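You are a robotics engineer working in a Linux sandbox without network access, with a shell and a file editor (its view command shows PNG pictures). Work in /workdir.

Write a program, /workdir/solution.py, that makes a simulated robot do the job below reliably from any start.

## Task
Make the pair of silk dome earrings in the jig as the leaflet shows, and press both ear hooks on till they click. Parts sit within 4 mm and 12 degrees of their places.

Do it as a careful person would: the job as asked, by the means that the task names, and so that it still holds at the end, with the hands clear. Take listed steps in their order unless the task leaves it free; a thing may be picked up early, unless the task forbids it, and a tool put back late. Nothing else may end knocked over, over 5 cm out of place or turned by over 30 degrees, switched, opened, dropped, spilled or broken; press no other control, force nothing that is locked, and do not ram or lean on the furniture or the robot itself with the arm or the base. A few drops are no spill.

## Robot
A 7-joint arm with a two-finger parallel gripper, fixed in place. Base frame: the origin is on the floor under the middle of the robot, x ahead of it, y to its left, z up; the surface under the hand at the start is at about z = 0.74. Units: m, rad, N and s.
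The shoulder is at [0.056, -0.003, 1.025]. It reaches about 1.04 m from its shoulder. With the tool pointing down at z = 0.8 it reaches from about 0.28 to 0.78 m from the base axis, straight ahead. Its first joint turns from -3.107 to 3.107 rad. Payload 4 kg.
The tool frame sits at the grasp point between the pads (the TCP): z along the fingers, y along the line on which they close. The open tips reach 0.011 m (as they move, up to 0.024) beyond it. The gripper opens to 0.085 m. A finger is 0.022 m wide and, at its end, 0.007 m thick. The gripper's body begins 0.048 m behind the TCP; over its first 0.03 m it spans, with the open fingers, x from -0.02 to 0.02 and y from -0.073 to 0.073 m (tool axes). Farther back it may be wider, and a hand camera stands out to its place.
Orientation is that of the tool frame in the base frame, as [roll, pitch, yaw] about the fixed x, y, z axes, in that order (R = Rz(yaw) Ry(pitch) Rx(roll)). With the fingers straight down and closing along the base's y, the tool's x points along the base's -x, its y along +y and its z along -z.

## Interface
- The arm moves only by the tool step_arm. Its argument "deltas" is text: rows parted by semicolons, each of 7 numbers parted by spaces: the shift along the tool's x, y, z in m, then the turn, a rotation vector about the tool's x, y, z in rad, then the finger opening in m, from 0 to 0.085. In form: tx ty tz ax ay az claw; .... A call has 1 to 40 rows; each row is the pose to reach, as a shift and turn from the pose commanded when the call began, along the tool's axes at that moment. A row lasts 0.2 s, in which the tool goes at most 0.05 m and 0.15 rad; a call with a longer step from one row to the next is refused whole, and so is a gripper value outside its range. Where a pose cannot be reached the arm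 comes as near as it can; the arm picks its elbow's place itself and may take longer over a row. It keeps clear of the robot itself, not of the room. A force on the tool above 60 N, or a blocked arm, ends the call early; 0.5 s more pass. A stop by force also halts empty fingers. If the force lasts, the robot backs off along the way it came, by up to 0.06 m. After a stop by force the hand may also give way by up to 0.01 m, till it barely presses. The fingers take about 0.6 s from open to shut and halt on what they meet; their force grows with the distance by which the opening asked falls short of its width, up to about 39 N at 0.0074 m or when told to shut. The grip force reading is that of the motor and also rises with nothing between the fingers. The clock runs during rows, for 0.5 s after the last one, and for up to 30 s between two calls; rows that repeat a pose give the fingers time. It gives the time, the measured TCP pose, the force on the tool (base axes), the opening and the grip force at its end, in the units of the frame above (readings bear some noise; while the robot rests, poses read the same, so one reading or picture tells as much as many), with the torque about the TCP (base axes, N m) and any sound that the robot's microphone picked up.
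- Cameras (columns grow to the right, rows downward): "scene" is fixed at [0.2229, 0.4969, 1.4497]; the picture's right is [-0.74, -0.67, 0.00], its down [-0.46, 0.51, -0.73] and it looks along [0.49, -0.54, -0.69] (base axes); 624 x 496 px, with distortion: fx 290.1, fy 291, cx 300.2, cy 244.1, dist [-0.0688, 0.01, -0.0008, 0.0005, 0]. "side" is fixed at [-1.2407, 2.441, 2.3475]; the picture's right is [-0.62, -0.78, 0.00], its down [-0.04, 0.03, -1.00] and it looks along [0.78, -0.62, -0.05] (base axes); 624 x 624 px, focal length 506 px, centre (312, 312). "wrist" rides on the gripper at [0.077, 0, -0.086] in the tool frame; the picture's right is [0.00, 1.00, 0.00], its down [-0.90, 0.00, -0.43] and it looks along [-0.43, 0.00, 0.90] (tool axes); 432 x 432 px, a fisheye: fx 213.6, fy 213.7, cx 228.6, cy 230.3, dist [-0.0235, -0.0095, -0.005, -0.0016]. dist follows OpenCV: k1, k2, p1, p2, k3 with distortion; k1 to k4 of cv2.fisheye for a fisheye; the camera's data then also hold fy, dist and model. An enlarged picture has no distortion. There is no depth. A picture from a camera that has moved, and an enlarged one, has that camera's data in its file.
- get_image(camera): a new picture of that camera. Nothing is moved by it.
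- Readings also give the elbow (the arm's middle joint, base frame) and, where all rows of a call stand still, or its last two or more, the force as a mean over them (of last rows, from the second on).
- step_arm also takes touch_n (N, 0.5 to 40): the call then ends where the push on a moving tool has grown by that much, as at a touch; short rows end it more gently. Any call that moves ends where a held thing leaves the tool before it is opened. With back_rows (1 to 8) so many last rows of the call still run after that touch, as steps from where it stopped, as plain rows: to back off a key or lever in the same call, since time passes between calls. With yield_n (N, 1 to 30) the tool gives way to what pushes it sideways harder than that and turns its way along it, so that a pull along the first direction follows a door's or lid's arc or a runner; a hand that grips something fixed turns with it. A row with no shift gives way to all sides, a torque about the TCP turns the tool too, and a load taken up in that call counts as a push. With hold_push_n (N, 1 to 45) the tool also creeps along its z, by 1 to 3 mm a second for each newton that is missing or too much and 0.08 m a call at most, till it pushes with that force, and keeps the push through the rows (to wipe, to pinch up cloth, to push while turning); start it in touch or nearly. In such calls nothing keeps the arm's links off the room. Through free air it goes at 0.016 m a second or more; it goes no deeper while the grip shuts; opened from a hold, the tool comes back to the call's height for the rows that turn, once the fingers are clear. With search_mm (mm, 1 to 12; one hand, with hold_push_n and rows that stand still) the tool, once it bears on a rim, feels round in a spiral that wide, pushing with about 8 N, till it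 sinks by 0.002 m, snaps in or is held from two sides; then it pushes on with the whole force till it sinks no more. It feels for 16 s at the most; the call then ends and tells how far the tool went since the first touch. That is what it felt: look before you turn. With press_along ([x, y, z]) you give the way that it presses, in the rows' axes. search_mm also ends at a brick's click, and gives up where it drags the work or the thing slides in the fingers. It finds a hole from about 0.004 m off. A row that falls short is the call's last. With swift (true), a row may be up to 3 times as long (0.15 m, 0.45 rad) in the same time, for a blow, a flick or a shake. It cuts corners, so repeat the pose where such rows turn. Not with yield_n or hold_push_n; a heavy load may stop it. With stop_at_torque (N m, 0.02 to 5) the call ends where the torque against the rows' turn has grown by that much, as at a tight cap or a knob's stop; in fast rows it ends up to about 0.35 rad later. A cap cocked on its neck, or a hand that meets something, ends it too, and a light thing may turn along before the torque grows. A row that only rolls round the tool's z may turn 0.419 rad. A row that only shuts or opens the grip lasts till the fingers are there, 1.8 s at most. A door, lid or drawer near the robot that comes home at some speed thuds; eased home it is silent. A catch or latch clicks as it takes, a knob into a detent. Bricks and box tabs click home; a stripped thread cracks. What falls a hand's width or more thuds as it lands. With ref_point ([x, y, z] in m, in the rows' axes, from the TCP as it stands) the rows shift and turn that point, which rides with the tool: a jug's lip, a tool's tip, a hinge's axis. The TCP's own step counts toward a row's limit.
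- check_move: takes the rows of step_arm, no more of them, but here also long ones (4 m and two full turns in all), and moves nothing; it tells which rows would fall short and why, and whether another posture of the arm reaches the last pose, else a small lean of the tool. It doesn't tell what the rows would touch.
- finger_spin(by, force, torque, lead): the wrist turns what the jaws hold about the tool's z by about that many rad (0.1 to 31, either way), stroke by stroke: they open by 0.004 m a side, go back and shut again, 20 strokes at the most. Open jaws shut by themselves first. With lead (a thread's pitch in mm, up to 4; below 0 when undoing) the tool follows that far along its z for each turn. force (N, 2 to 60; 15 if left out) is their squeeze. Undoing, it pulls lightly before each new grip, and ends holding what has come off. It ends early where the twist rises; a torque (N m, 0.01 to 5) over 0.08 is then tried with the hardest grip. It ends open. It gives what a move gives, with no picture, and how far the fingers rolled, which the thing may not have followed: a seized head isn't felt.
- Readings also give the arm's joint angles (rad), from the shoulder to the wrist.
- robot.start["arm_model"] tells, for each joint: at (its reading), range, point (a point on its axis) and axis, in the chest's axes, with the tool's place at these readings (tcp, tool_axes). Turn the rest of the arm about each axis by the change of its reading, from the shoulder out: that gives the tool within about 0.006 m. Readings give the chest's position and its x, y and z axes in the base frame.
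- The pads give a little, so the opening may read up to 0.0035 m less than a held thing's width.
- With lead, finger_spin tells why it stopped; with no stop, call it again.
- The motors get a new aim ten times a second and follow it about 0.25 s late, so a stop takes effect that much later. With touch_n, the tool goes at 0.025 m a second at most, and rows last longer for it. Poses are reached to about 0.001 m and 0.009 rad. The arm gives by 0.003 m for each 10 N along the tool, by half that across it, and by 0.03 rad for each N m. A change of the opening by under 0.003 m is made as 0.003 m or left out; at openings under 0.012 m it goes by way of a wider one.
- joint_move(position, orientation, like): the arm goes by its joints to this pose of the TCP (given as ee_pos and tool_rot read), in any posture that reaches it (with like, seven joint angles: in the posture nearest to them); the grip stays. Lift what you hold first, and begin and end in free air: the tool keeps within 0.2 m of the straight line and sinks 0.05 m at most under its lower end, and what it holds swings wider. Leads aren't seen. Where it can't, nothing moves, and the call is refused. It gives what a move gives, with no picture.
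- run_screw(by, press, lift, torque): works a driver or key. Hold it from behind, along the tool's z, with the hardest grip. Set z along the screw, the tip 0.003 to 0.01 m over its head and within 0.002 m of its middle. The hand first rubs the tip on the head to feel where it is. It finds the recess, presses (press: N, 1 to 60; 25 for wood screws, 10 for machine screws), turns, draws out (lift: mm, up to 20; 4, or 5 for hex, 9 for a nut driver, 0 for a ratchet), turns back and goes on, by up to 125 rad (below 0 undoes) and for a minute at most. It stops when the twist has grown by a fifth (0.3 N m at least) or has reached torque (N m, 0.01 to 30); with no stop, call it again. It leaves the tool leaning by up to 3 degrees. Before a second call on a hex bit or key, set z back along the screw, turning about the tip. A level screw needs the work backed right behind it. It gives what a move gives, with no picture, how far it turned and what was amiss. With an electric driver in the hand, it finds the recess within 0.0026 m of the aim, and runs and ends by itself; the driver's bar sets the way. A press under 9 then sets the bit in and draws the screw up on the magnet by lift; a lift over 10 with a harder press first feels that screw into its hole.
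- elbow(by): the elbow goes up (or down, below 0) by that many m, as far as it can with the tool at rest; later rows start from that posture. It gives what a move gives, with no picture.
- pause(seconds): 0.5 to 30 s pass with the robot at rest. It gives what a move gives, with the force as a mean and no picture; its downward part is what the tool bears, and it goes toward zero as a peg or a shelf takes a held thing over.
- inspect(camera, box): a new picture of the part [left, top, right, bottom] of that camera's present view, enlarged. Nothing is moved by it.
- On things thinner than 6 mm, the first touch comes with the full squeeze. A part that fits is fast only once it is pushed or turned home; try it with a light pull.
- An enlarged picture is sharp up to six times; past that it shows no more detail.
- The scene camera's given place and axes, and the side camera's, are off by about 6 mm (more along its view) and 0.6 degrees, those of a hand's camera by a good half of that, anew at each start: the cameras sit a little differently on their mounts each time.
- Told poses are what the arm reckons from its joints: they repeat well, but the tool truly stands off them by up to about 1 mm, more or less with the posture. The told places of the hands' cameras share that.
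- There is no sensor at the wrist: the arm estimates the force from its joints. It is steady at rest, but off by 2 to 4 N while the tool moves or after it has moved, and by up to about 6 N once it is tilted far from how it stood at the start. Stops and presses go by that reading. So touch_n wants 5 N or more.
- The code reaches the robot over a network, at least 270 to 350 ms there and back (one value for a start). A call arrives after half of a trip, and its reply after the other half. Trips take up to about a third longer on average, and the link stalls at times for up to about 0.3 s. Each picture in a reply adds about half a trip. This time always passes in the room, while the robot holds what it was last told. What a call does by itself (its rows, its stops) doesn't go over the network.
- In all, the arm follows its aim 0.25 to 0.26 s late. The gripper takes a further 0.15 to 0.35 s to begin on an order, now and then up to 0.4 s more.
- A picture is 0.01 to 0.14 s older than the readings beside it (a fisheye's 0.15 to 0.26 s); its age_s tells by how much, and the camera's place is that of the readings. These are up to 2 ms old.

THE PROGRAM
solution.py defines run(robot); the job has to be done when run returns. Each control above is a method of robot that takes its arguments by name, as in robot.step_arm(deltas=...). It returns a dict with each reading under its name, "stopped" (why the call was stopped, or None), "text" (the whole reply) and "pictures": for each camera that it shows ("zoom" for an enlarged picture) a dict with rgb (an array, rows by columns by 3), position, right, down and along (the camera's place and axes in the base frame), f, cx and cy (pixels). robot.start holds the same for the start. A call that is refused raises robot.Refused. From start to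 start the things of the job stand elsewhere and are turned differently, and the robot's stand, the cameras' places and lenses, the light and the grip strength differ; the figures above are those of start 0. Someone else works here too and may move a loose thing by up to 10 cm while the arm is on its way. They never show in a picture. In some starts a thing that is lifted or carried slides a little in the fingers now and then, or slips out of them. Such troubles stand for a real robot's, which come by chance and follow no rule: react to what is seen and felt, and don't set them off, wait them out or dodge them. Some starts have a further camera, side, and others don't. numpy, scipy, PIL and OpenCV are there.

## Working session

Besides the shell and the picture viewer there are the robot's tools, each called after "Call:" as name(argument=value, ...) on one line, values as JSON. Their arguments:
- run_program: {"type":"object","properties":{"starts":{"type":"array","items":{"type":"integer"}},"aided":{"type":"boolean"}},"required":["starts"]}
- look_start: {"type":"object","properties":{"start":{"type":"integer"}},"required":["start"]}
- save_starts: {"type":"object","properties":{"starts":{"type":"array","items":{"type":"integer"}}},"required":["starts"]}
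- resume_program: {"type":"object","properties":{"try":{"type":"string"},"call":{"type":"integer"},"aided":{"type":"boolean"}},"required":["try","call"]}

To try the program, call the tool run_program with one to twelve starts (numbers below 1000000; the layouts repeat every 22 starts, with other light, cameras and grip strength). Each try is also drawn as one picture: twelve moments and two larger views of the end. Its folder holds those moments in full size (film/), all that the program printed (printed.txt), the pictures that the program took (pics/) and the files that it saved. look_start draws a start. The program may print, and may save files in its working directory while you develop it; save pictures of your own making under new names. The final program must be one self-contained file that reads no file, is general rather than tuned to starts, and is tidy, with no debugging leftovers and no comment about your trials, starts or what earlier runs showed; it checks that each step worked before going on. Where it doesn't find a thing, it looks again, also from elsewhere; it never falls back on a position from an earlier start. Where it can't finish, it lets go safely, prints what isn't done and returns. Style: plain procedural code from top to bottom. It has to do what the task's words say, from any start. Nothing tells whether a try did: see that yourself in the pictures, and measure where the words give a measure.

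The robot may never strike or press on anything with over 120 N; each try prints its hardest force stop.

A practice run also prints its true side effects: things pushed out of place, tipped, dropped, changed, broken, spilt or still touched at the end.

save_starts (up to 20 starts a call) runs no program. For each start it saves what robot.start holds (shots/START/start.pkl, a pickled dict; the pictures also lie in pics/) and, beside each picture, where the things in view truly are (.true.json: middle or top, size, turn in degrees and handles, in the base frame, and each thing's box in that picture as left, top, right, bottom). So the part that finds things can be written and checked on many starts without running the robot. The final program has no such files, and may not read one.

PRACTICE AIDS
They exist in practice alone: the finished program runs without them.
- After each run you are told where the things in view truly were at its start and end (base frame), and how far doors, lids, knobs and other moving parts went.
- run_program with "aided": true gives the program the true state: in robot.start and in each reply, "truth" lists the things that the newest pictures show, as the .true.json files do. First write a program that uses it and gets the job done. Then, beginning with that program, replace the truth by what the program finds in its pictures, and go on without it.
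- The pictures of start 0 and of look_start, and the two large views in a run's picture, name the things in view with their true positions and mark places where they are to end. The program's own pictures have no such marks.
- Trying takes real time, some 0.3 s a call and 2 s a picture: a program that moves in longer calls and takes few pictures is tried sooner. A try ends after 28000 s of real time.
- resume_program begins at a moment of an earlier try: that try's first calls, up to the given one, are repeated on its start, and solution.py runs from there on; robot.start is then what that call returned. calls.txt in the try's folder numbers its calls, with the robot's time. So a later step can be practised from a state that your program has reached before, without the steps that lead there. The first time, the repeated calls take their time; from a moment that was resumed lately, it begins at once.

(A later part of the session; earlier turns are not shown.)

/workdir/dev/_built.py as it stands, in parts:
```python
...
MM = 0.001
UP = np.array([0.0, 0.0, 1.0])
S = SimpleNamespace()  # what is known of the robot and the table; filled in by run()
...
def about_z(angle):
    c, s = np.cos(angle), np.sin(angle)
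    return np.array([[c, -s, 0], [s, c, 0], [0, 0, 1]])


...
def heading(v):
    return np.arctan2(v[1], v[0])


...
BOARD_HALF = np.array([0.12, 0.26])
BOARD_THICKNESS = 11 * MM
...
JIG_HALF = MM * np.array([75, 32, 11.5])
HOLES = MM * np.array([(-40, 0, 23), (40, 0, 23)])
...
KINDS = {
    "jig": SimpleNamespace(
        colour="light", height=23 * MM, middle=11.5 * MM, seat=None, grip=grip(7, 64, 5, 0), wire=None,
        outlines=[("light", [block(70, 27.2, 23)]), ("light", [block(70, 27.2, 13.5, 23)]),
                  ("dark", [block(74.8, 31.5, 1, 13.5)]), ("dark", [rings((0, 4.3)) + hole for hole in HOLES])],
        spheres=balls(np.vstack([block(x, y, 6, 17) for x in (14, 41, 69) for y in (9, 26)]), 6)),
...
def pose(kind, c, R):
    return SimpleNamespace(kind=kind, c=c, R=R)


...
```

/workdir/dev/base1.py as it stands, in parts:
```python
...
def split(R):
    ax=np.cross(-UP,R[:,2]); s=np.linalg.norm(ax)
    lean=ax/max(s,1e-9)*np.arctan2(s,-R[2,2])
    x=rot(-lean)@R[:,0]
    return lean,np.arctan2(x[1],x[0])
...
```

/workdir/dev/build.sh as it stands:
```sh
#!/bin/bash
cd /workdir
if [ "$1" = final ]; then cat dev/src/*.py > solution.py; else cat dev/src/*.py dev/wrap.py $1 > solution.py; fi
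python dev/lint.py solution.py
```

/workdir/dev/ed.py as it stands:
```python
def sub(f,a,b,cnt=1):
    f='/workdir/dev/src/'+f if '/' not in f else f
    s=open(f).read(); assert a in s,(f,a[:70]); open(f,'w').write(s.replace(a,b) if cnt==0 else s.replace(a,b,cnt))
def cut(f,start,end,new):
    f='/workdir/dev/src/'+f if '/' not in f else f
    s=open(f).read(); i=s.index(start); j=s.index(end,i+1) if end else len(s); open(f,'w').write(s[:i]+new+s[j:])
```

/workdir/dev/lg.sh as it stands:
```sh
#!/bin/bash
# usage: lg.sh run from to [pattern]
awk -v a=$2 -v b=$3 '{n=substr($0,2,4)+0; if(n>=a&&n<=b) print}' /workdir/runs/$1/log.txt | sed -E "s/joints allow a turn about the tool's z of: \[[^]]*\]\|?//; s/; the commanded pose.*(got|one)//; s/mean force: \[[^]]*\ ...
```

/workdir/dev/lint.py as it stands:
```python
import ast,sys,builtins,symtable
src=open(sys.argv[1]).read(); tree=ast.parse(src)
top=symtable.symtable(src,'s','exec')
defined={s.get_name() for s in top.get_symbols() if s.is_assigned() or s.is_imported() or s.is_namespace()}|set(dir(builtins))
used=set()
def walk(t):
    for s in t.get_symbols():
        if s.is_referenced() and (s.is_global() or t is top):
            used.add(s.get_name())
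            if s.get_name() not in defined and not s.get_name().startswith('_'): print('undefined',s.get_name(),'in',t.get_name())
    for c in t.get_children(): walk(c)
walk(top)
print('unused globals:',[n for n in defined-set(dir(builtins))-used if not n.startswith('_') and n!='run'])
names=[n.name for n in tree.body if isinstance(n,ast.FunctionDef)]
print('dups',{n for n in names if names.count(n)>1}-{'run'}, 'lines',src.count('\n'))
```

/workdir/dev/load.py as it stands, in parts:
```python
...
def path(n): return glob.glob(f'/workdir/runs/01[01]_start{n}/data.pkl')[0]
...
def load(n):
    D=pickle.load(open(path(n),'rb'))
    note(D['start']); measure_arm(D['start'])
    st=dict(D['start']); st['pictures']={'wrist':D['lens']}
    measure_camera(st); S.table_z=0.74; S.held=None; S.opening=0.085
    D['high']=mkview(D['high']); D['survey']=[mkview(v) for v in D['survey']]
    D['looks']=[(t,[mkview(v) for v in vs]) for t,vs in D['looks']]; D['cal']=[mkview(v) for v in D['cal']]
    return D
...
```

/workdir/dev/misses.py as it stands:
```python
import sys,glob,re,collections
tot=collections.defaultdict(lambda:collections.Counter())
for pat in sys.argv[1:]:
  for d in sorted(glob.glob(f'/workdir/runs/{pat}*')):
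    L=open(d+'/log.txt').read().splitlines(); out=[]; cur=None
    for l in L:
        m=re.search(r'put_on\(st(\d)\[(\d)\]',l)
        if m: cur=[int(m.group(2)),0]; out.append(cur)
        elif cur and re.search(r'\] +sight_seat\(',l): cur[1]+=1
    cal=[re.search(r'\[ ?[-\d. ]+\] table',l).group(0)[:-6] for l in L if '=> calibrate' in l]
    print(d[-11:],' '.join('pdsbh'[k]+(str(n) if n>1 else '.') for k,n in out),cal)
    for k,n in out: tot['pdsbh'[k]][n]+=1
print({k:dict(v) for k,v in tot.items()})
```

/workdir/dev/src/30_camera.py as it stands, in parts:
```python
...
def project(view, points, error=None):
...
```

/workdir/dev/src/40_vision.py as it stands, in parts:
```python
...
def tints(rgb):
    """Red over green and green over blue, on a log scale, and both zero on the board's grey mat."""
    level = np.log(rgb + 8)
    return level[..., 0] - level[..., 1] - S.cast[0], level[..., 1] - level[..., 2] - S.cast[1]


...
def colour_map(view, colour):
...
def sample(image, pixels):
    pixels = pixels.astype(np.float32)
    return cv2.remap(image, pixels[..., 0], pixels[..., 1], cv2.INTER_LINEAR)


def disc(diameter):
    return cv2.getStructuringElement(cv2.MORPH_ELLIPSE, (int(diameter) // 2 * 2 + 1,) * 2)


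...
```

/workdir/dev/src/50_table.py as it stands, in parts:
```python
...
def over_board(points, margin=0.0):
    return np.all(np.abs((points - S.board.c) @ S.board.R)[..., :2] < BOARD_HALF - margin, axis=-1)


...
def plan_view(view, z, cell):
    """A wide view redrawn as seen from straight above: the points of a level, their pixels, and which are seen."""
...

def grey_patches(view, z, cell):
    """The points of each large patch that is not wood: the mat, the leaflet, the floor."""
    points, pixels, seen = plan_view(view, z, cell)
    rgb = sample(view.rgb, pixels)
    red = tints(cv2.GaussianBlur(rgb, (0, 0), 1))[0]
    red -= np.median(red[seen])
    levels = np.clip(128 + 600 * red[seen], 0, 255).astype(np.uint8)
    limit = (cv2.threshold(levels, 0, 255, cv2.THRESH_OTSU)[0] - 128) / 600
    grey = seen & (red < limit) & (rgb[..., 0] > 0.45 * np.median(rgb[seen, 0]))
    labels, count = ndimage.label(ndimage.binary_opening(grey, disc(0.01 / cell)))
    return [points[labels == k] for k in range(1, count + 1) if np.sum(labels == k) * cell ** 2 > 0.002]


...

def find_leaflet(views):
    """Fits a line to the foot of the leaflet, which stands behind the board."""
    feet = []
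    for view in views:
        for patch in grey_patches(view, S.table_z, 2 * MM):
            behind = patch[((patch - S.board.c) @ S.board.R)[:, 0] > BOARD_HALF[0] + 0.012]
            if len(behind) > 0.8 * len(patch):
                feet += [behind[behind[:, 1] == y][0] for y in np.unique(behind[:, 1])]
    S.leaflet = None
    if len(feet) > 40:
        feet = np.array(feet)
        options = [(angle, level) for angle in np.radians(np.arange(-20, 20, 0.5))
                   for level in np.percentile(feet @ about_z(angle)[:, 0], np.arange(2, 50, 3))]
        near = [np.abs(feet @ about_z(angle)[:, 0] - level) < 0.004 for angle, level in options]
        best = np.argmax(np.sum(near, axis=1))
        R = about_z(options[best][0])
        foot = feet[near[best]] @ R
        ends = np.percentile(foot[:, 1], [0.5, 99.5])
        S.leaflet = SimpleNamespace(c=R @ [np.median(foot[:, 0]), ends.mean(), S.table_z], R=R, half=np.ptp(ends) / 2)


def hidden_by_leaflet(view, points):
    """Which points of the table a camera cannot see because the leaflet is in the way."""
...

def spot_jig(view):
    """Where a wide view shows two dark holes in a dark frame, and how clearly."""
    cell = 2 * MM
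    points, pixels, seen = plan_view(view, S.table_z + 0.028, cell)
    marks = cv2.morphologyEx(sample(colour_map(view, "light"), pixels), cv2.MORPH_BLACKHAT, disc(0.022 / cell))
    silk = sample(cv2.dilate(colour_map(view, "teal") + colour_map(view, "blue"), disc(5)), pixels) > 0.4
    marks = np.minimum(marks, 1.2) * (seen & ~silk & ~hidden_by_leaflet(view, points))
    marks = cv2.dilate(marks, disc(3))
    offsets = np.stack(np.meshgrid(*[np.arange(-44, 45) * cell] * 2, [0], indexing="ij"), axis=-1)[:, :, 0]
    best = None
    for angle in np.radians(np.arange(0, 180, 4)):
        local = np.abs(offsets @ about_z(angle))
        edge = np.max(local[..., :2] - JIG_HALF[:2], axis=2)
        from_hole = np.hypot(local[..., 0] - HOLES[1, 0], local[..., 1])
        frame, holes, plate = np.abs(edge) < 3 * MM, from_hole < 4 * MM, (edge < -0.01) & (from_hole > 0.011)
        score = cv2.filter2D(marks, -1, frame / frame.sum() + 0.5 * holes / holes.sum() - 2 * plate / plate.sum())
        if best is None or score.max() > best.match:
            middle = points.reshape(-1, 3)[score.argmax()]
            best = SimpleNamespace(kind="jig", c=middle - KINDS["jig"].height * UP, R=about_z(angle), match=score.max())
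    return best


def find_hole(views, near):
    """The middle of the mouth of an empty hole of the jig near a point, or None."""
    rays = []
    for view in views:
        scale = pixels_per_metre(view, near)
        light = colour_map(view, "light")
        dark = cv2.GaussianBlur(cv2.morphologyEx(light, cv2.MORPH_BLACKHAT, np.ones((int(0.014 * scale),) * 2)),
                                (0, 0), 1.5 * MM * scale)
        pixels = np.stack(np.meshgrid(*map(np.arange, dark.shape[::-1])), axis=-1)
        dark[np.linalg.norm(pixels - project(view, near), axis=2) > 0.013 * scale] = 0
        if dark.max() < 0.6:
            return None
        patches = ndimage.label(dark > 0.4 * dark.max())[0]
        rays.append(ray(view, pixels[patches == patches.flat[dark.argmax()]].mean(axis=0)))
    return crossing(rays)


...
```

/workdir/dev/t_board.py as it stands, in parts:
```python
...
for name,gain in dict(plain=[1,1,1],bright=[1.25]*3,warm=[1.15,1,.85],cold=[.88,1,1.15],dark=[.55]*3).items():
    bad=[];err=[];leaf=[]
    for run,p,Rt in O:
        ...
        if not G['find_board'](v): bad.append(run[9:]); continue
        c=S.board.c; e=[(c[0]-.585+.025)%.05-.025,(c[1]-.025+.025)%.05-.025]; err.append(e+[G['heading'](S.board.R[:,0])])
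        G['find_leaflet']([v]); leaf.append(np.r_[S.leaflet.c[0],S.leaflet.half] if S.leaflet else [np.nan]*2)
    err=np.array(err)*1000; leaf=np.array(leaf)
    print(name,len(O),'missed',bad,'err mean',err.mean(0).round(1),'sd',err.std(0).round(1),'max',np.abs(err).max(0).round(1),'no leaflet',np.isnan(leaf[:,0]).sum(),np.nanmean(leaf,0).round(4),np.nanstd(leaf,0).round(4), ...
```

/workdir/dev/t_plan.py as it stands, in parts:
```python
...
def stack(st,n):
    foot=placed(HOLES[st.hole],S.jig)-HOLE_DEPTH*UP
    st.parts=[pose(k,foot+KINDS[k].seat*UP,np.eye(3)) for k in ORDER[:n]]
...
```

View /tmp/a.png

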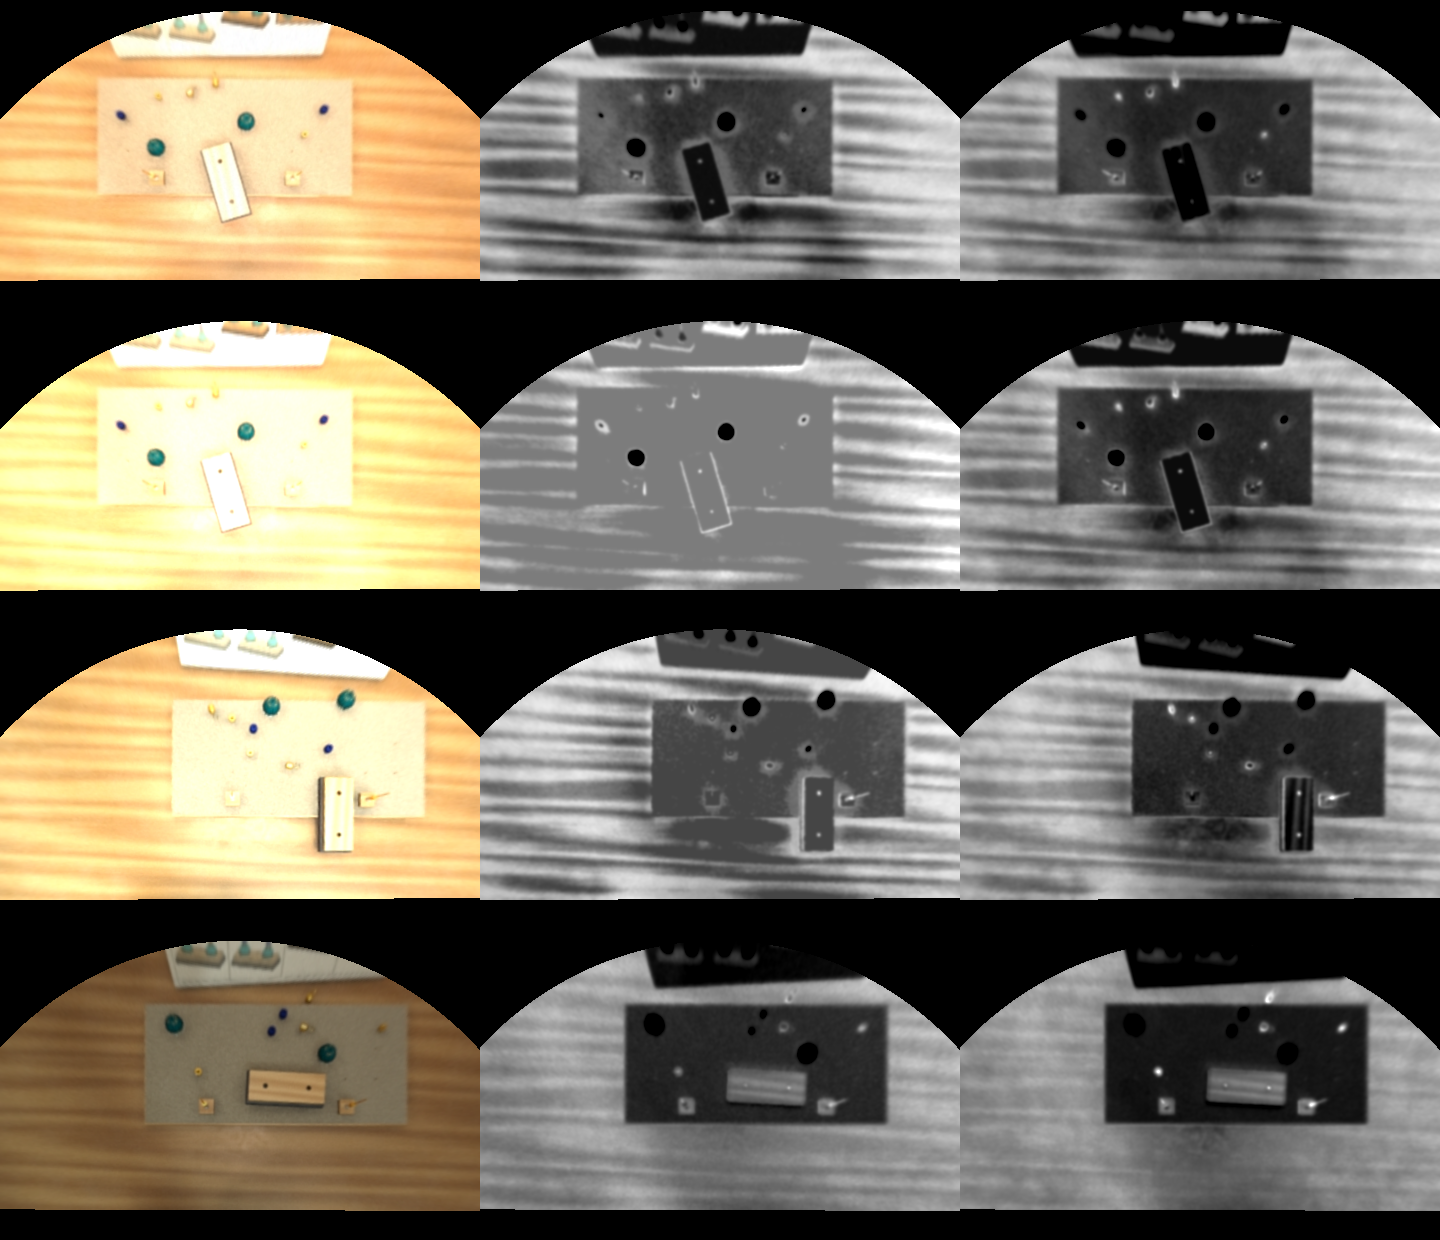

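```bash
cd /workdir && cp -r dev/src /tmp/src_before_board && python - <<'E'
import sys; sys.path.insert(0,'dev')
from ed import *
cut('50_table.py','def grey_patches','def find_leaflet','''def best_place(marks, points, cell, size, degrees, pattern):
    """Where, and at which turn, a mirror-symmetric pattern of weights gathers most of the marks in a plan view."""
    steps = cell * np.arange(-int(size / cell), int(size / cell) + 1)
    offsets, places = np.stack(np.meshgrid(steps, steps, indexing="ij"), axis=-1), []
    for angle in np.radians(degrees):
        score = cv2.filter2D(np.float32(marks), -1, pattern(np.abs(offsets @ about_z(angle)[:2, :2])))
        places.append(SimpleNamespace(c=points.reshape(-1, 3)[score.argmax()], R=about_z(angle), match=score.max()))
    return max(places, key=lambda place: place.match)


def plan_warmth(view, z, cell):
    """A plan view's points, which are seen, and their red over blue: wood is warm, the mat and the leaflet are not."""
    points, pixels, seen = plan_view(view, z, cell)
    rgb = sample(view.rgb, pixels)
    warmth = sum(tints(cv2.GaussianBlur(rgb, (0, 0), 1)))
    return points, seen & (rgb[..., 0] > 0.45 * np.median(rgb[seen, 0])), warmth - np.median(warmth[seen])


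def find_board(view):
    """Looks for the rim of the board's mat in a wide view, and takes the mat as the measure of grey."""
    def rim(local):
        edge = np.max(local - BOARD_HALF + 3 * MM, axis=2)
        weights = np.clip(-edge / cell, -1, 1) * (np.abs(edge) < 0.012)
        return (weights - weights.sum() * np.abs(weights) / np.abs(weights).sum()) / np.abs(weights).sum()

    board = SimpleNamespace(R=np.eye(3))
    for cell, degrees in ((3 * MM, np.arange(-30, 31)), (1.2 * MM, np.arange(-1, 1.1, 0.2))):
        points, seen, warmth = plan_warmth(view, S.table_z + BOARD_THICKNESS, cell)
        degrees = degrees + np.degrees(heading(board.R[:, 0]))
        board = best_place(np.clip(-warmth, -0.3, 0.5) * seen, points, cell, 0.3, degrees, rim)
    if board.match < 0.05:
        return False
    S.board = SimpleNamespace(c=board.c - BOARD_THICKNESS * UP, R=board.R)
    mat = points[seen & over_board(points, 0.01)][::50]
    S.cast = S.cast + np.median(tints(sample(view.rgb, project(view, mat)[None])), axis=(1, 2))
    return True


def grey_patches(view):
    """The points of each large patch of the table's level that is not wood: the mat, the leaflet, the floor."""
    cell = 2 * MM
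    points, seen, warmth = plan_warmth(view, S.table_z, cell)
    levels = np.clip(128 + 300 * warmth, 0, 255).astype(np.uint8)
    grey = seen & (levels < cv2.threshold(levels[seen], 0, 255, cv2.THRESH_OTSU)[0])
    labels, count = ndimage.label(ndimage.binary_opening(grey, disc(0.01 / cell)))
    return [points[labels == k] for k in range(1, count + 1) if np.sum(labels == k) * cell ** 2 > 0.002]


''')
sub('50_table.py','grey_patches(view, S.table_z, 2 * MM)','grey_patches(view)')
cut('50_table.py','def spot_jig','def find_hole','''def spot_jig(view):
    """The jig's rough pose, from where a wide view best shows two dark holes in a dark frame."""
    def frame_and_holes(local):
        edge = np.max(local - JIG_HALF[:2], axis=2)
        from_hole = np.hypot(local[..., 0] - HOLES[1, 0], local[..., 1])
        frame, holes, plate = np.abs(edge) < 3 * MM, from_hole < 4 * MM, (edge < -0.01) & (from_hole > 0.011)
        return frame / frame.sum() + 0.5 * holes / holes.sum() - 2 * plate / plate.sum()

    cell = 2 * MM
    points, pixels, seen = plan_view(view, S.table_z + 0.028, cell)
    marks = cv2.morphologyEx(sample(colour_map(view, "light"), pixels), cv2.MORPH_BLACKHAT, disc(0.022 / cell))
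    silk = sample(cv2.dilate(colour_map(view, "teal") + colour_map(view, "blue"), disc(5)), pixels) > 0.4
    marks = np.minimum(marks, 1.2) * (seen & ~silk & ~hidden_by_leaflet(view, points))
    top = best_place(cv2.dilate(marks, disc(3)), points, cell, 0.089, np.arange(0, 180, 4), frame_and_holes)
    return pose("jig", top.c - KINDS["jig"].height * UP, top.R)


''')
E
sed -i "s/        c=S.board.c; e=/        M.append(G['_m']); c=S.board.c; e=/; s/bad=\[\];err/M=[];bad=[];err/; s/'no leaflet'/'match',np.min(M).round(3),np.median(M).round(3),'no leaflet'/" dev/t_board.py
export OMP_NUM_THREADS=1 OPENBLAS_NUM_THREADS=1; time timeout 570 python dev/t_board.py "    if board.match < 0.05:=>    globals()['_m']=board.match
    if board.match < 0.05:"
```

```text
plain 46 missed [] err mean [ 1.1  1.7 -1.9] sd [4.1 2.6 5. ] max [12.6  7.4 14. ] match 0.095 0.128 no leaflet 0 [0.819 0.208] [0.04  0.006]
bright 46 missed [] err mean [ 0.9  1.7 -2.3] sd [4.2 2.6 5.1] max [12.6  7.4 14. ] match 0.094 0.13 no leaflet 0 [0.819 0.209] [0.04  0.006]
warm 46 missed [] err mean [ 1.1  1.7 -1.9] sd [4.1 2.6 5.2] max [12.6  7.4 14. ] match 0.094 0.126 no leaflet 0 [0.819 0.208] [0.04  0.006]
cold 46 missed [] err mean [ 1.2  1.8 -1.9] sd [4.1 2.6 5. ] max [12.6  7.4 14. ] match 0.096 0.129 no leaflet 0 [0.819 0.208] [0.04  0.006]
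dark 46 missed [] err mean [ 1.1  1.7 -1.8] sd [4.1 2.6 5. ] max [12.6  7.4 14. ] match 0.091 0.121 no leaflet 0 [0.819 0.208] [0.04  0.006]
real	4m43.136s
user	4m18.716s
sys	0m23.339s
```

```bash
cd /workdir && cat > /tmp/t4.py <<'E'
import sys,pickle,glob,numpy as np,re
from types import SimpleNamespace as NS
O=pickle.load(open('/tmp/overviews.pkl','rb'))
G={}; exec(''.join(open(f).read() for f in sorted(glob.glob(sys.argv[1]+'/*.py'))),G); S=G['S']; err=[]; casts=[]
for run,p,Rt in O:
    m=re.search(r'=> calibrate -> None \[(.*?)\] table ([\d.]+)',open(f'runs/{run}/log.txt').read())
    if not m or run.endswith('248'): continue
    ax=G['camera_axes'](p); vars(S).update(mount_error=np.array(m.group(1).split(),float)/1000,mount_R=Rt.T@ax,cast=np.zeros(2),table_z=float(m.group(2)),board=None)
    v=NS(lens=p,rgb=p['rgb'].astype(np.float32),position=np.array(p['position']),axes=ax,maps={})
    if G['find_board'](v):
        c=S.board.c; err.append([(c[0]-.585+.025)%.05-.025,(c[1]-.025+.025)%.05-.025,G['heading'](S.board.R[:,0])]); casts.append(S.cast)
err=np.array(err)*1000; print(len(err),'mean',err.mean(0).round(2),'median',np.median(err,0).round(2),'sd',err.std(0).round(2),'max',np.abs(err).max(0).round(1),'cast',np.mean(casts,0).round(3))
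E
export OMP_NUM_THREADS=1 OPENBLAS_NUM_THREADS=1; python /tmp/t4.py /tmp/src_before_board > /tmp/o1 & python /tmp/t4.py dev/src; wait; cat /tmp/o1
```

```text
44 mean [ 0.46  1.06 -0.56] median [ 0.6  1.  -0. ] sd [0.94 1.05 2.68] max [2.6 4.6 3.5] cast [0.07  0.174]
44 mean [-0.65  1.11  0.4 ] median [-0.5   0.69  4.36] sd [0.96 1.29 4.35] max [2.9 6.2 4.4] cast [0.071 0.174]
```

```bash
cd /workdir; dev/build.sh dev/x_long.py; cat dev/x_long.py; awk 'length>120' dev/src/*.py
```

```text
unused globals: []
dups set() lines 2033
_MAXCALLS,_MAXSET=2500,40
```

Call:
run_program(starts=[293,248,309,313,318,319,320,322,323,326,328,329], aided=false)

```text
start 293: the program ran to its end; ended at 760 s after 398 calls; force stops 0; side effects: none; picture: runs/033_start293/film.png
truly, at the start (base frame, m): earring jig middle [0.633, -0.091, 0.762], turned 87.0 degrees; pearl drop pin middle [0.6, 0.06, 0.783], turned -90.0 degrees; silk dome middle [0.759, 0.123, 0.761], turned 91.0 degrees; silk bead middle [0.745, -0.065, 0.758], turned 174.0 degrees; pearl drop pin middle [0.6, -0.21, 0.783], turned -90.0 degrees; silk dome middle [0.703, -0.172, 0.761], turned 83.0 degrees; stone spacer middle [0.753, -0.279, 0.755], turned 37.0 degrees; silk bead middle [0.778, -0.087, 0.758], turned 96.0 degrees; ear hook middle [0.752, -0.135, 0.757], turned -19.0 degrees
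truly, at the end (base frame, m): earring jig middle [0.633, -0.091, 0.762], turned 87.0 degrees; silk dome middle [0.635, -0.051, 0.786], turned 80.0 degrees; silk bead middle [0.631, -0.131, 0.811], turned -169.0 degrees; silk dome middle [0.631, -0.131, 0.786], turned 74.0 degrees; stone spacer middle [0.635, -0.051, 0.8], turned 52.0 degrees; silk bead middle [0.635, -0.051, 0.811], turned 158.0 degrees; ear hook middle [0.631, -0.132, 0.833], turned -93.0 degrees; ear hook middle [0.635, -0.052, 0.833], turned -92.0 degrees; earring board middle [0.685, -0.075, 0.749], turned -90.0 degrees
t=760 calls=398 cpu=42 [5, 5]

start 248: the program ran to its end; ended at 829 s after 447 calls; force stops 0; side effects: none; picture: runs/033_start248/film.png
truly, at the start (base frame, m): earring jig middle [0.59, 0.022, 0.762], turned 17.0 degrees; pearl drop pin middle [0.6, 0.16, 0.783], turned -90.0 degrees; silk dome middle [0.66, 0.162, 0.761], turned 130.0 degrees; silk bead middle [0.723, 0.231, 0.758], turned 3.0 degrees; pearl drop pin middle [0.6, -0.11, 0.783], turned -90.0 degrees; silk dome middle [0.713, -0.017, 0.761], turned -111.0 degrees
truly, at the end (base frame, m): earring jig middle [0.465, 0.024, 0.751], turned 90.0 degrees; silk dome middle [0.465, -0.016, 0.775], turned 115.0 degrees; stone spacer middle [0.465, 0.063, 0.789], turned 167.0 degrees; silk bead middle [0.465, -0.016, 0.8], turned -58.0 degrees; silk dome middle [0.465, 0.064, 0.775], turned -99.0 degrees; silk bead middle [0.466, 0.064, 0.8], turned -155.0 degrees; ear hook middle [0.465, 0.063, 0.822], turned -92.0 degrees; ear hook middle [0.465, -0.017, 0.822], turned -92.0 degrees; earring board middle [0.685, 0.025, 0.749], turned -90.0 degrees
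t=828 calls=447 cpu=44 [5, 5]

start 309: the program ran to its end; ended at 843 s after 434 calls; force stops 0; side effects: none; picture: runs/033_start309/film.png
truly, at the start (base frame, m): earring jig middle [0.523, -0.005, 0.762], turned -179.0 degrees; pearl drop pin middle [0.55, 0.16, 0.783], turned -90.0 degrees; silk dome middle [0.725, -0.076, 0.761], turned 9.0 degrees; silk bead middle [0.615, 0.186, 0.758], turned 8.0 degrees; pearl drop pin middle [0.55, -0.11, 0.783], turned -90.0 degrees; silk dome middle [0.644, 0.104, 0.761], turned -130.0 degrees
truly, at the end (base frame, m): earring jig middle [0.416, -0.012, 0.751], turned -90.0 degrees; silk dome middle [0.416, 0.028, 0.775], turned 17.0 degrees; stone spacer middle [0.416, 0.028, 0.789], turned -165.0 degrees; silk bead middle [0.416, -0.053, 0.8], turned 5.0 degrees; silk dome middle [0.416, -0.052, 0.775], turned -135.0 degrees; stone spacer middle [0.416, -0.052, 0.789], turned -25.0 degrees; silk bead middle [0.417, 0.028, 0.8], turned -40.0 degrees; ear hook middle [0.416, -0.053, 0.822], turned -91.0 degrees; ear hook middle [0.416, 0.027, 0.822], turned -90.0 degrees; earring board middle [0.635, 0.025, 0.749], turned -90.0 degrees
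t=842 calls=434 cpu=40 [5, 5]

start 313: the program ran to its end; ended at 845 s after 432 calls; force stops 0; side effects: none; picture: runs/033_start313/film.png
truly, at the start (base frame, m): earring jig middle [0.537, -0.103, 0.762], turned 50.0 degrees; pearl drop pin middle [0.55, 0.06, 0.783], turned -90.0 degrees; silk dome middle [0.732, 0.001, 0.761], turned -119.0 degrees; silk bead middle [0.729, -0.079, 0.758], turned -103.0 degrees; pearl drop pin middle [0.55, -0.21, 0.783], turned -90.0 degrees; silk dome middle [0.674, -0.292, 0.761], turned -55.0 degrees; silk bead middle [0.743, -0.201, 0.758], turned 129.0 degrees; ear hook middle [0.68, -0.096, 0.757], turned -29.0 degrees
truly, at the end (base frame, m): earring jig middle [0.418, -0.093, 0.751], turned 90.0 degrees; silk dome middle [0.418, -0.054, 0.775], turned -106.0 degrees; silk bead middle [0.419, -0.134, 0.8], turned -102.0 degrees; silk dome middle [0.418, -0.133, 0.775], turned -42.0 degrees; stone spacer middle [0.418, -0.054, 0.789], turned -30.0 degrees; silk bead middle [0.418, -0.054, 0.8], turned 130.0 degrees; ear hook middle [0.418, -0.055, 0.822], turned -91.0 degrees; ear hook middle [0.418, -0.135, 0.822], turned -91.0 degrees; earring board middle [0.635, -0.075, 0.749], turned -90.0 degrees
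t=845 calls=432 cpu=41 [5, 5]

start 318: the program ran to its end; ended at 832 s after 438 calls; force stops 0; side effects: none; picture: runs/033_start318/film.png
truly, at the start (base frame, m): earring jig middle [0.719, -0.293, 0.76], turned -2.0 degrees; pearl drop pin middle [0.55, 0.11, 0.783], turned -90.0 degrees; silk dome middle [0.7, -0.181, 0.761], turned 167.0 degrees; silk bead middle [0.685, 0.029, 0.758], turned 32.0 degrees; pearl drop pin middle [0.55, -0.16, 0.783], turned -90.0 degrees; silk dome middle [0.665, -0.096, 0.761], turned -76.0 degrees; silk bead middle [0.739, -0.035, 0.758], turned 103.0 degrees; ear hook middle [0.672, -0.049, 0.757], turned -111.0 degrees; ear hook middle [0.733, -0.099, 0.757], turned -78.0 degrees; earring board middle [0.635, -0.025, 0.749], turned -90.0 degrees
truly, at the end (base frame, m): earring jig middle [0.418, -0.105, 0.751], turned 91.0 degrees; silk dome middle [0.417, -0.065, 0.775], turned 169.0 degrees; stone spacer middle [0.416, -0.066, 0.789], turned 66.0 degrees; silk bead middle [0.418, -0.145, 0.8], turned 29.0 degrees; silk dome middle [0.418, -0.145, 0.775], turned -122.0 degrees; silk bead middle [0.417, -0.066, 0.8], turned 130.0 degrees; ear hook middle [0.418, -0.146, 0.822], turned -91.0 degrees; ear hook middle [0.417, -0.067, 0.822], turned -90.0 degrees; earring board middle [0.635, -0.025, 0.749], turned -90.0 degrees
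t=831 calls=438 cpu=41 [5, 5]

start 319: the program ran to its end; ended at 901 s after 485 calls; force stops 0; side effects: none; picture: runs/033_start319/film.png
truly, at the start (base frame, m): earring jig middle [0.533, 0.077, 0.762], turned -176.0 degrees; pearl drop pin middle [0.55, 0.16, 0.783], turned -90.0 degrees; silk dome middle [0.674, 0.127, 0.761], turned -109.0 degrees; silk bead middle [0.713, 0.048, 0.758], turned 174.0 degrees; pearl drop pin middle [0.55, -0.11, 0.783], turned -90.0 degrees; silk dome middle [0.748, -0.047, 0.761], turned -28.0 degrees; stone spacer middle [0.606, 0.156, 0.756], turned 107.0 degrees; silk bead middle [0.774, 0.058, 0.748], turned 95.0 degrees; earring board middle [0.635, 0.025, 0.749], turned -90.0 degrees
truly, at the end (base frame, m): earring jig middle [0.416, 0.087, 0.751], turned -90.0 degrees; silk dome middle [0.416, 0.047, 0.775], turned -61.0 degrees; stone spacer middle [0.416, 0.127, 0.789], turned 148.0 degrees; silk bead middle [0.416, 0.047, 0.8], turned 169.0 degrees; silk dome middle [0.416, 0.127, 0.775], turned -7.0 degrees; silk bead middle [0.417, 0.126, 0.8], turned -176.0 degrees; ear hook middle [0.416, 0.045, 0.822], turned -91.0 degrees; ear hook middle [0.416, 0.125, 0.822], turned -87.0 degrees; earring board middle [0.635, 0.025, 0.749], turned -90.0 degrees
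t=900 calls=485 cpu=45 [5, 5] 141:the dome is not seen in the fingers

start 320: the program ran to its end; ended at 939 s after 520 calls; force stops 0; side effects: none; picture: runs/033_start320/film.png
truly, at the start (base frame, m): earring jig middle [0.617, -0.277, 0.762], turned 14.0 degrees; pearl drop pin middle [0.6, 0.11, 0.783], turned -90.0 degrees; silk dome middle [0.693, 0.066, 0.761], turned 99.0 degrees; silk bead middle [0.751, -0.106, 0.758], turned -156.0 degrees; pearl drop pin middle [0.6, -0.16, 0.783], turned -90.0 degrees; silk dome middle [0.767, -0.026, 0.761], turned -14.0 degrees; silk bead middle [0.703, -0.101, 0.758], turned 80.0 degrees; ear hook middle [0.809, 0.141, 0.75], turned -37.0 degrees; ear hook middle [0.667, -0.076, 0.757], turned -153.0 degrees
truly, at the end (base frame, m): earring jig middle [0.466, -0.104, 0.751], turned 90.0 degrees; silk dome middle [0.465, -0.144, 0.775], turned 87.0 degrees; silk bead middle [0.465, -0.064, 0.8], turned -158.0 degrees; silk dome middle [0.465, -0.063, 0.775], turned -61.0 degrees; stone spacer middle [0.465, -0.063, 0.789], turned -92.0 degrees; silk bead middle [0.465, -0.143, 0.8], turned 61.0 degrees; ear hook middle [0.465, -0.065, 0.822], turned -90.0 degrees; ear hook middle [0.465, -0.145, 0.822], turned -91.0 degrees; earring board middle [0.685, -0.025, 0.749], turned -90.0 degrees
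t=938 calls=520 cpu=49 [5, 5] 160:the dome is no longer where it was; 405:the hook slipped out; 431:the hook is not in its place

start 322: the program ran to its end; ended at 827 s after 439 calls; force stops 0; side effects: none; picture: runs/033_start322/film.png
truly, at the start (base frame, m): earring jig middle [0.545, -0.002, 0.762], turned 100.0 degrees; pearl drop pin middle [0.55, 0.16, 0.783], turned -90.0 degrees; silk dome middle [0.701, 0.151, 0.761], turned -38.0 degrees; stone spacer middle [0.694, 0.052, 0.755], turned 131.0 degrees; silk bead middle [0.653, 0.079, 0.758], turned 75.0 degrees; pearl drop pin middle [0.55, -0.11, 0.783], turned -90.0 degrees; silk dome middle [0.741, 0.0, 0.761], turned 121.0 degrees; silk bead middle [0.643, 0.0, 0.758], turned -27.0 degrees; ear hook middle [0.756, -0.087, 0.751], turned -66.0 degrees; ear hook middle [0.639, -0.052, 0.757], turned -93.0 degrees; earring board middle [0.635, 0.025, 0.749], turned -90.0 degrees; earring leaflet middle [0.91, 0.077, 0.873], turned -89.0 degrees
truly, at the end (base frame, m): earring jig middle [0.545, -0.002, 0.762], turned 100.0 degrees; silk dome middle [0.552, -0.041, 0.786], turned -28.0 degrees; silk bead middle [0.538, 0.038, 0.811], turned 69.0 degrees; silk dome middle [0.538, 0.038, 0.786], turned 146.0 degrees; stone spacer middle [0.538, 0.038, 0.8], turned -21.0 degrees; silk bead middle [0.552, -0.041, 0.811], turned -25.0 degrees; ear hook middle [0.539, 0.036, 0.833], turned -81.0 degrees; ear hook middle [0.552, -0.042, 0.833], turned -81.0 degrees; earring board middle [0.635, 0.025, 0.749], turned -90.0 degrees
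t=827 calls=439 cpu=46 [5, 5]

start 323: the program ran to its end; ended at 866 s after 458 calls; force stops 0; side effects: none; picture: runs/033_start323/film.png
truly, at the start (base frame, m): earring jig middle [0.586, 0.018, 0.762], turned -155.0 degrees; pearl drop pin middle [0.6, 0.11, 0.783], turned -90.0 degrees; silk dome middle [0.722, 0.18, 0.761], turned -150.0 degrees; silk bead middle [0.765, -0.037, 0.758], turned 103.0 degrees; pearl drop pin middle [0.6, -0.16, 0.783], turned -90.0 degrees; silk dome middle [0.719, 0.109, 0.761], turned 129.0 degrees; silk bead middle [0.785, -0.133, 0.758], turned 98.0 degrees; ear hook middle [0.782, -0.076, 0.757], turned 132.0 degrees; earring board middle [0.685, -0.025, 0.749], turned -90.0 degrees
truly, at the end (base frame, m): earring jig middle [0.466, 0.017, 0.751], turned -90.0 degrees; silk dome middle [0.466, 0.056, 0.775], turned -145.0 degrees; stone spacer middle [0.466, 0.056, 0.789], turned 18.0 degrees; silk bead middle [0.467, -0.024, 0.8], turned 90.0 degrees; silk dome middle [0.466, -0.024, 0.775], turned 115.0 degrees; stone spacer middle [0.466, -0.023, 0.789], turned -166.0 degrees; silk bead middle [0.466, 0.056, 0.8], turned 138.0 degrees; ear hook middle [0.466, 0.055, 0.822], turned -90.0 degrees; ear hook middle [0.466, -0.025, 0.822], turned -91.0 degrees; earring board middle [0.685, -0.025, 0.749], turned -90.0 degrees
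t=865 calls=458 cpu=48 [5, 5] 395:there is no free way

start 326: the program ran to its end; ended at 895 s after 456 calls; force stops 0; side effects: none; picture: runs/033_start326/film.png
truly, at the start (base frame, m): earring jig middle [0.545, 0.067, 0.762], turned 10.0 degrees; pearl drop pin middle [0.55, 0.21, 0.783], turned -90.0 degrees; silk dome middle [0.713, 0.16, 0.761], turned 127.0 degrees; silk bead middle [0.749, 0.267, 0.758], turned 126.0 degrees; pearl drop pin middle [0.55, -0.06, 0.783], turned -90.0 degrees; silk dome middle [0.693, 0.065, 0.761], turned 96.0 degrees; silk bead middle [0.612, -0.076, 0.758], turned 106.0 degrees; ear hook middle [0.77, 0.162, 0.746], turned -5.0 degrees; ear hook middle [0.613, 0.194, 0.759], turned -78.0 degrees; earring board middle [0.635, 0.075, 0.749], turned -90.0 degrees
truly, at the end (base frame, m): earring jig middle [0.416, 0.074, 0.751], turned 91.0 degrees; silk dome middle [0.415, 0.114, 0.775], turned 122.0 degrees; silk bead middle [0.415, 0.115, 0.8], turned 104.0 degrees; silk dome middle [0.416, 0.034, 0.775], turned 97.0 degrees; stone spacer middle [0.415, 0.114, 0.789], turned -112.0 degrees; silk bead middle [0.416, 0.034, 0.8], turned 164.0 degrees; ear hook middle [0.415, 0.113, 0.822], turned -91.0 degrees; ear hook middle [0.416, 0.033, 0.822], turned -90.0 degrees; earring board middle [0.635, 0.075, 0.749], turned -90.0 degrees
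t=895 calls=456 cpu=47 [5, 5]

start 328: the program ran to its end; ended at 920 s after 468 calls; force stops 0; side effects: none; picture: runs/033_start328/film.png
truly, at the start (base frame, m): earring jig middle [0.526, -0.108, 0.762], turned 28.0 degrees; pearl drop pin middle [0.55, 0.06, 0.783], turned -90.0 degrees; silk dome middle [0.702, -0.068, 0.761], turned 130.0 degrees; pearl drop pin middle [0.55, -0.21, 0.783], turned -90.0 degrees; silk dome middle [0.735, -0.137, 0.761], turned 119.0 degrees; silk bead middle [0.747, -0.286, 0.758], turned -67.0 degrees; ear hook middle [0.653, 0.019, 0.757], turned -163.0 degrees; ear hook middle [0.621, 0.002, 0.757], turned -9.0 degrees; earring board middle [0.635, -0.075, 0.749], turned -90.0 degrees; earring leaflet middle [0.9, -0.184, 0.873], turned -96.0 degrees
truly, at the end (base frame, m): earring jig middle [0.416, -0.094, 0.751], turned 90.0 degrees; silk dome middle [0.416, -0.134, 0.775], turned 111.0 degrees; stone spacer middle [0.414, -0.054, 0.789], turned 46.0 degrees; silk bead middle [0.416, -0.134, 0.8], turned 95.0 degrees; silk dome middle [0.415, -0.054, 0.775], turned 123.0 degrees; stone spacer middle [0.416, -0.135, 0.789], turned 104.0 degrees; silk bead middle [0.415, -0.054, 0.8], turned -20.0 degrees; ear hook middle [0.415, -0.055, 0.822], turned -89.0 degrees; ear hook middle [0.416, -0.135, 0.822], turned -90.0 degrees; earring board middle [0.635, -0.075, 0.749], turned -90.0 degrees
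t=919 calls=468 cpu=43 [5, 5] 318:the bead is jammed on the board

start 329: the program ran to its end; ended at 840 s after 461 calls; force stops 0; side effects: none; picture: runs/033_start329/film.png
truly, at the start (base frame, m): earring jig middle [0.545, -0.075, 0.762], turned -90.0 degrees; pearl drop pin middle [0.5, 0.06, 0.783], turned -90.0 degrees; silk dome middle [0.658, 0.05, 0.761], turned 135.0 degrees; stone spacer middle [0.565, 0.051, 0.755], turned 157.0 degrees; silk bead middle [0.69, -0.054, 0.758], turned -4.0 degrees; pearl drop pin middle [0.5, -0.21, 0.783], turned -90.0 degrees; silk dome middle [0.664, -0.288, 0.761], turned 82.0 degrees; stone spacer middle [0.632, -0.168, 0.755], turned 41.0 degrees; silk bead middle [0.645, -0.203, 0.758], turned -139.0 degrees; ear hook middle [0.694, -0.002, 0.757], turned 90.0 degrees; ear hook middle [0.672, -0.131, 0.757], turned -132.0 degrees
truly, at the end (base frame, m): earring jig middle [0.545, -0.075, 0.762], turned -90.0 degrees; silk dome middle [0.545, -0.115, 0.786], turned 136.0 degrees; silk bead middle [0.545, -0.035, 0.811], turned 34.0 degrees; silk dome middle [0.545, -0.035, 0.786], turned 64.0 degrees; stone spacer middle [0.544, -0.035, 0.8], turned 118.0 degrees; silk bead middle [0.545, -0.114, 0.811], turned -134.0 degrees; ear hook middle [0.545, -0.036, 0.833], turned -91.0 degrees; ear hook middle [0.545, -0.116, 0.833], turned -90.0 degrees; earring board middle [0.585, -0.075, 0.749], turned -90.0 degrees; earring leaflet middle [0.838, -0.07, 0.873], turned -89.0 degrees
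t=840 calls=461 cpu=45 [5, 5] 145:the dome is no longer where it was
```

```bash
cd /workdir; python dev/misses.py 033 | tail -1; W=210 dev/lg.sh 033_start319 128 178 | grep -v find_hole | head -30; echo; W=210 dev/lg.sh 033_start323 372 425 | grep -v find_hole | head -36; echo;  W=210 dev/lg.sh 033_start328 298 360 | grep -v find_hole| head -36
```

```text
{'p': {1: 24}, 'd': {1: 24}, 's': {1: 24}, 'b': {1: 24}, 'h': {1: 25}}
128 seen_on_pin([2], st1[0], pin) -> pin(415.6,126.5,751.5) tilt0.2 ax70 x12 m0.87  
128 => review -> None pin(415.6,126.5,751.5) tilt0.2 ax70 x12 m0.87 rise 1.0 
128 fetch(dome, st0[1])
132 look_at -> dome(673.1,126.4,750.8) tilt0.9 ax4 x-85 m0.91 table 0.7396 clutter 0 
132 plan_grasp -> grasp p(673.5,126.4,774.8) lean1 side19 held(0.0,0.0,24.0) slant0 cost0.06  
137 * step_arm {'touch_n': 7} (674.0,126.6,782.6) F [-1.5, 0.2, -0.5] w45.2 
138 * step_arm {'touch_n': 7} (673.5,126.8,775.5) F [-2.2, -0.9, -0.7] w45.2 
139 => take_hold -> None (0.4,-0.0,24.2) slant-0.2 m0.00 w29.3 room dome(673.2,126.3,750.8) tilt0.9 ax25 x-85 
141 !! measure_grip: Setback the dome is not seen in the fingers
141 back_off()
143 locate_jig()
147 => locate_jig -> None jig(415.7,86.4,738.7) tilt0.3 ax160 x90 m0.60 
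147 survey()
159 => survey -> None blue(713.5,48.0,758.6) blue(772.0,55.5,758.6) gold(715.0,-126.0,758.6) teal(746.5,-45.0,758.6) gold(607.0,151.5,758.6) gold(673.0,-102.0,758.6) gold(646.0,64.5,758.6) teal(632.5,99.0,758.6
159 fetch(dome, st0[1])
163 look_at -> dome(633.5,100.2,751.3) tilt0.6 ax-2 x1 m0.93 table 0.7401 clutter 2 
163 plan_grasp -> grasp p(633.8,100.2,775.2) lean1 side-47 held(-0.0,0.0,24.0) slant-0 cost0.16  
168 * step_arm {'touch_n': 7} (633.8,101.2,782.6) F [-1.4, 0.8, -0.6] w45.2 
169 * step_arm {'touch_n': 7} (634.4,100.5,774.9) F [-1.1, 0.2, 0.4] w45.2 
170 * step_arm {} (634.5,100.6,775.3) F [-1.3, 0.4, 0.2] w33.2 stopped in row 3: the held thing left the tool
171 => take_hold -> None (-0.5,0.0,23.5) slant-0.1 m0.00 w30.4 room dome(633.6,100.3,751.3) tilt1.0 ax14 x1 
172 measure_grip() -> None (-0.6,0.0,23.5) slant0.3 m0.86 w30.4 room dome(633.5,100.4,751.1) tilt1.2 ax5 x1 
175 put_on(st0[1])

376 * step_arm {'touch_n': 7} (811.1,61.4,776.9) F [1.2, 1.9, 0.8] w22.1 
377 * step_arm {'touch_n': 7} (813.7,59.0,770.7) F [-1.1, 0.9, 1.5] w22.1 
378 => take_hold -> None (3.7,0.0,26.7) slant50.0 m0.00 w12.9 room hook(818.6,51.4,745.0) tilt71.1 ax165 x-96 
379 measure_grip() -> None (5.4,0.2,26.7) slant50.0 m0.44 w12.9 room hook(817.1,51.6,744.4) tilt71.1 ax165 x-82 
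382 put_on(st1[4])
386 measure_pin(st1[4], [2]) -> True pin(465.8,56.2,751.5) tilt0.3 ax-16 x-117 m0.93 
388 look_in_hand() -> 0.0026 (2.8,0.1,27.1) slant54.3 m0.86 w12.9 room hook(467.3,54.9,827.0) tilt4.2 ax152 x-79 
390 look_in_hand() -> 0.0000 (2.8,0.1,27.1) slant54.4 m0.78 w12.9 room hook(466.0,55.9,827.9) tilt0.6 ax-45 x-79 
393 * step_arm {'touch_n': 7} (487.8,45.7,821.3) F [1.8, 0.6, 3.6] w12.9 
395 review(st1[4])
395 !! review: Setback there is no free way
395 back_off()
397 locate_jig()
401 => locate_jig -> None jig(466.2,16.0,738.7) tilt0.1 ax132 x90 m0.59 
401 survey()
413 review(st1[4])
417 seen_on_pin([2], st1[4], hook) -> hook(465.7,56.1,808.8) tilt0.5 ax58 x-94 m0.80  
417 => review -> None hook(465.7,56.1,808.8) tilt0.5 ax58 x-94 m0.80 rise 2.3 
417 press_home(st0[5])
417 plan_grasp -> grasp p(467.0,-23.8,835.1) lean1 side7 held(-0.0,-0.0,26.3) slant-0 cost0.17  
422 * step_arm {'touch_n': 7} (466.9,-23.9,842.8) F [0.3, -0.3, 1.5] w22.4 
423 * step_arm {'touch_n': 7} (466.1,-23.4,835.4) F [2.5, -0.4, 1.5] w22.4 
424 => take_hold -> None (0.4,0.0,26.1) slant-0.1 m0.00 w12.9 room hook(466.7,-24.0,808.8) tilt0.9 ax48 x-151 

298 measure_grip() -> None (-9.4,-0.0,26.4) slant15.3 m0.71 w16.0 room bead(745.8,-286.1,749.8) tilt0.3 ax-109 x-0 
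299 work_loose((747.8,-286.8,777.7), M, 2.2300)
318 !! work_loose: Setback the bead is jammed on the board
318 back_off()
320 locate_jig()
324 => locate_jig -> None jig(415.3,-95.0,738.4) tilt0.8 ax149 x90 m0.51 
324 survey()
336 => survey -> None hook(621.5,15.4,756.3) hook(657.8,4.7,756.8) blue(746.5,-285.0,758.5) 
336 fetch(bead, st1[3])
340 look_at -> bead(745.8,-285.9,750.2) tilt0.0 ax0 x0 m0.94 table 0.7395 clutter 0 
340 plan_grasp -> grasp p(746.5,-285.9,777.7) lean15 side0 held(-7.8,0.0,26.3) slant15 cost1.10  cpu1.6
345 * step_arm {'touch_n': 7} (746.0,-285.1,785.5) F [0.2, -1.0, -0.9] w26.0 
346 * step_arm {'touch_n': 7} (747.1,-285.8,778.3) F [-1.1, -1.6, 0.5] w26.0 
347 => take_hold -> None (-7.7,-0.0,26.3) slant15.2 m0.00 w15.2 room bead(746.0,-285.9,750.3) tilt0.1 ax90 x-0 
348 measure_grip() -> None (-8.1,-0.2,26.3) slant15.0 m0.77 w15.2 room bead(745.7,-285.8,749.9) tilt0.2 ax154 x-0 
351 put_on(st1[3])
355 measure_pin(st1[3], [2]) -> True pin(415.0,-54.8,751.0) tilt0.5 ax-178 x16 m0.91 
357 look_in_hand() -> 0.0001 (-8.1,-0.1,26.2) slant15.0 m0.82 w15.2 room bead(414.8,-55.4,828.5) tilt0.5 ax145 x48 
360 * step_arm {'touch_n': 7} (416.0,-53.7,820.0) F [1.6, 0.1, -0.4] w15.2 
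```

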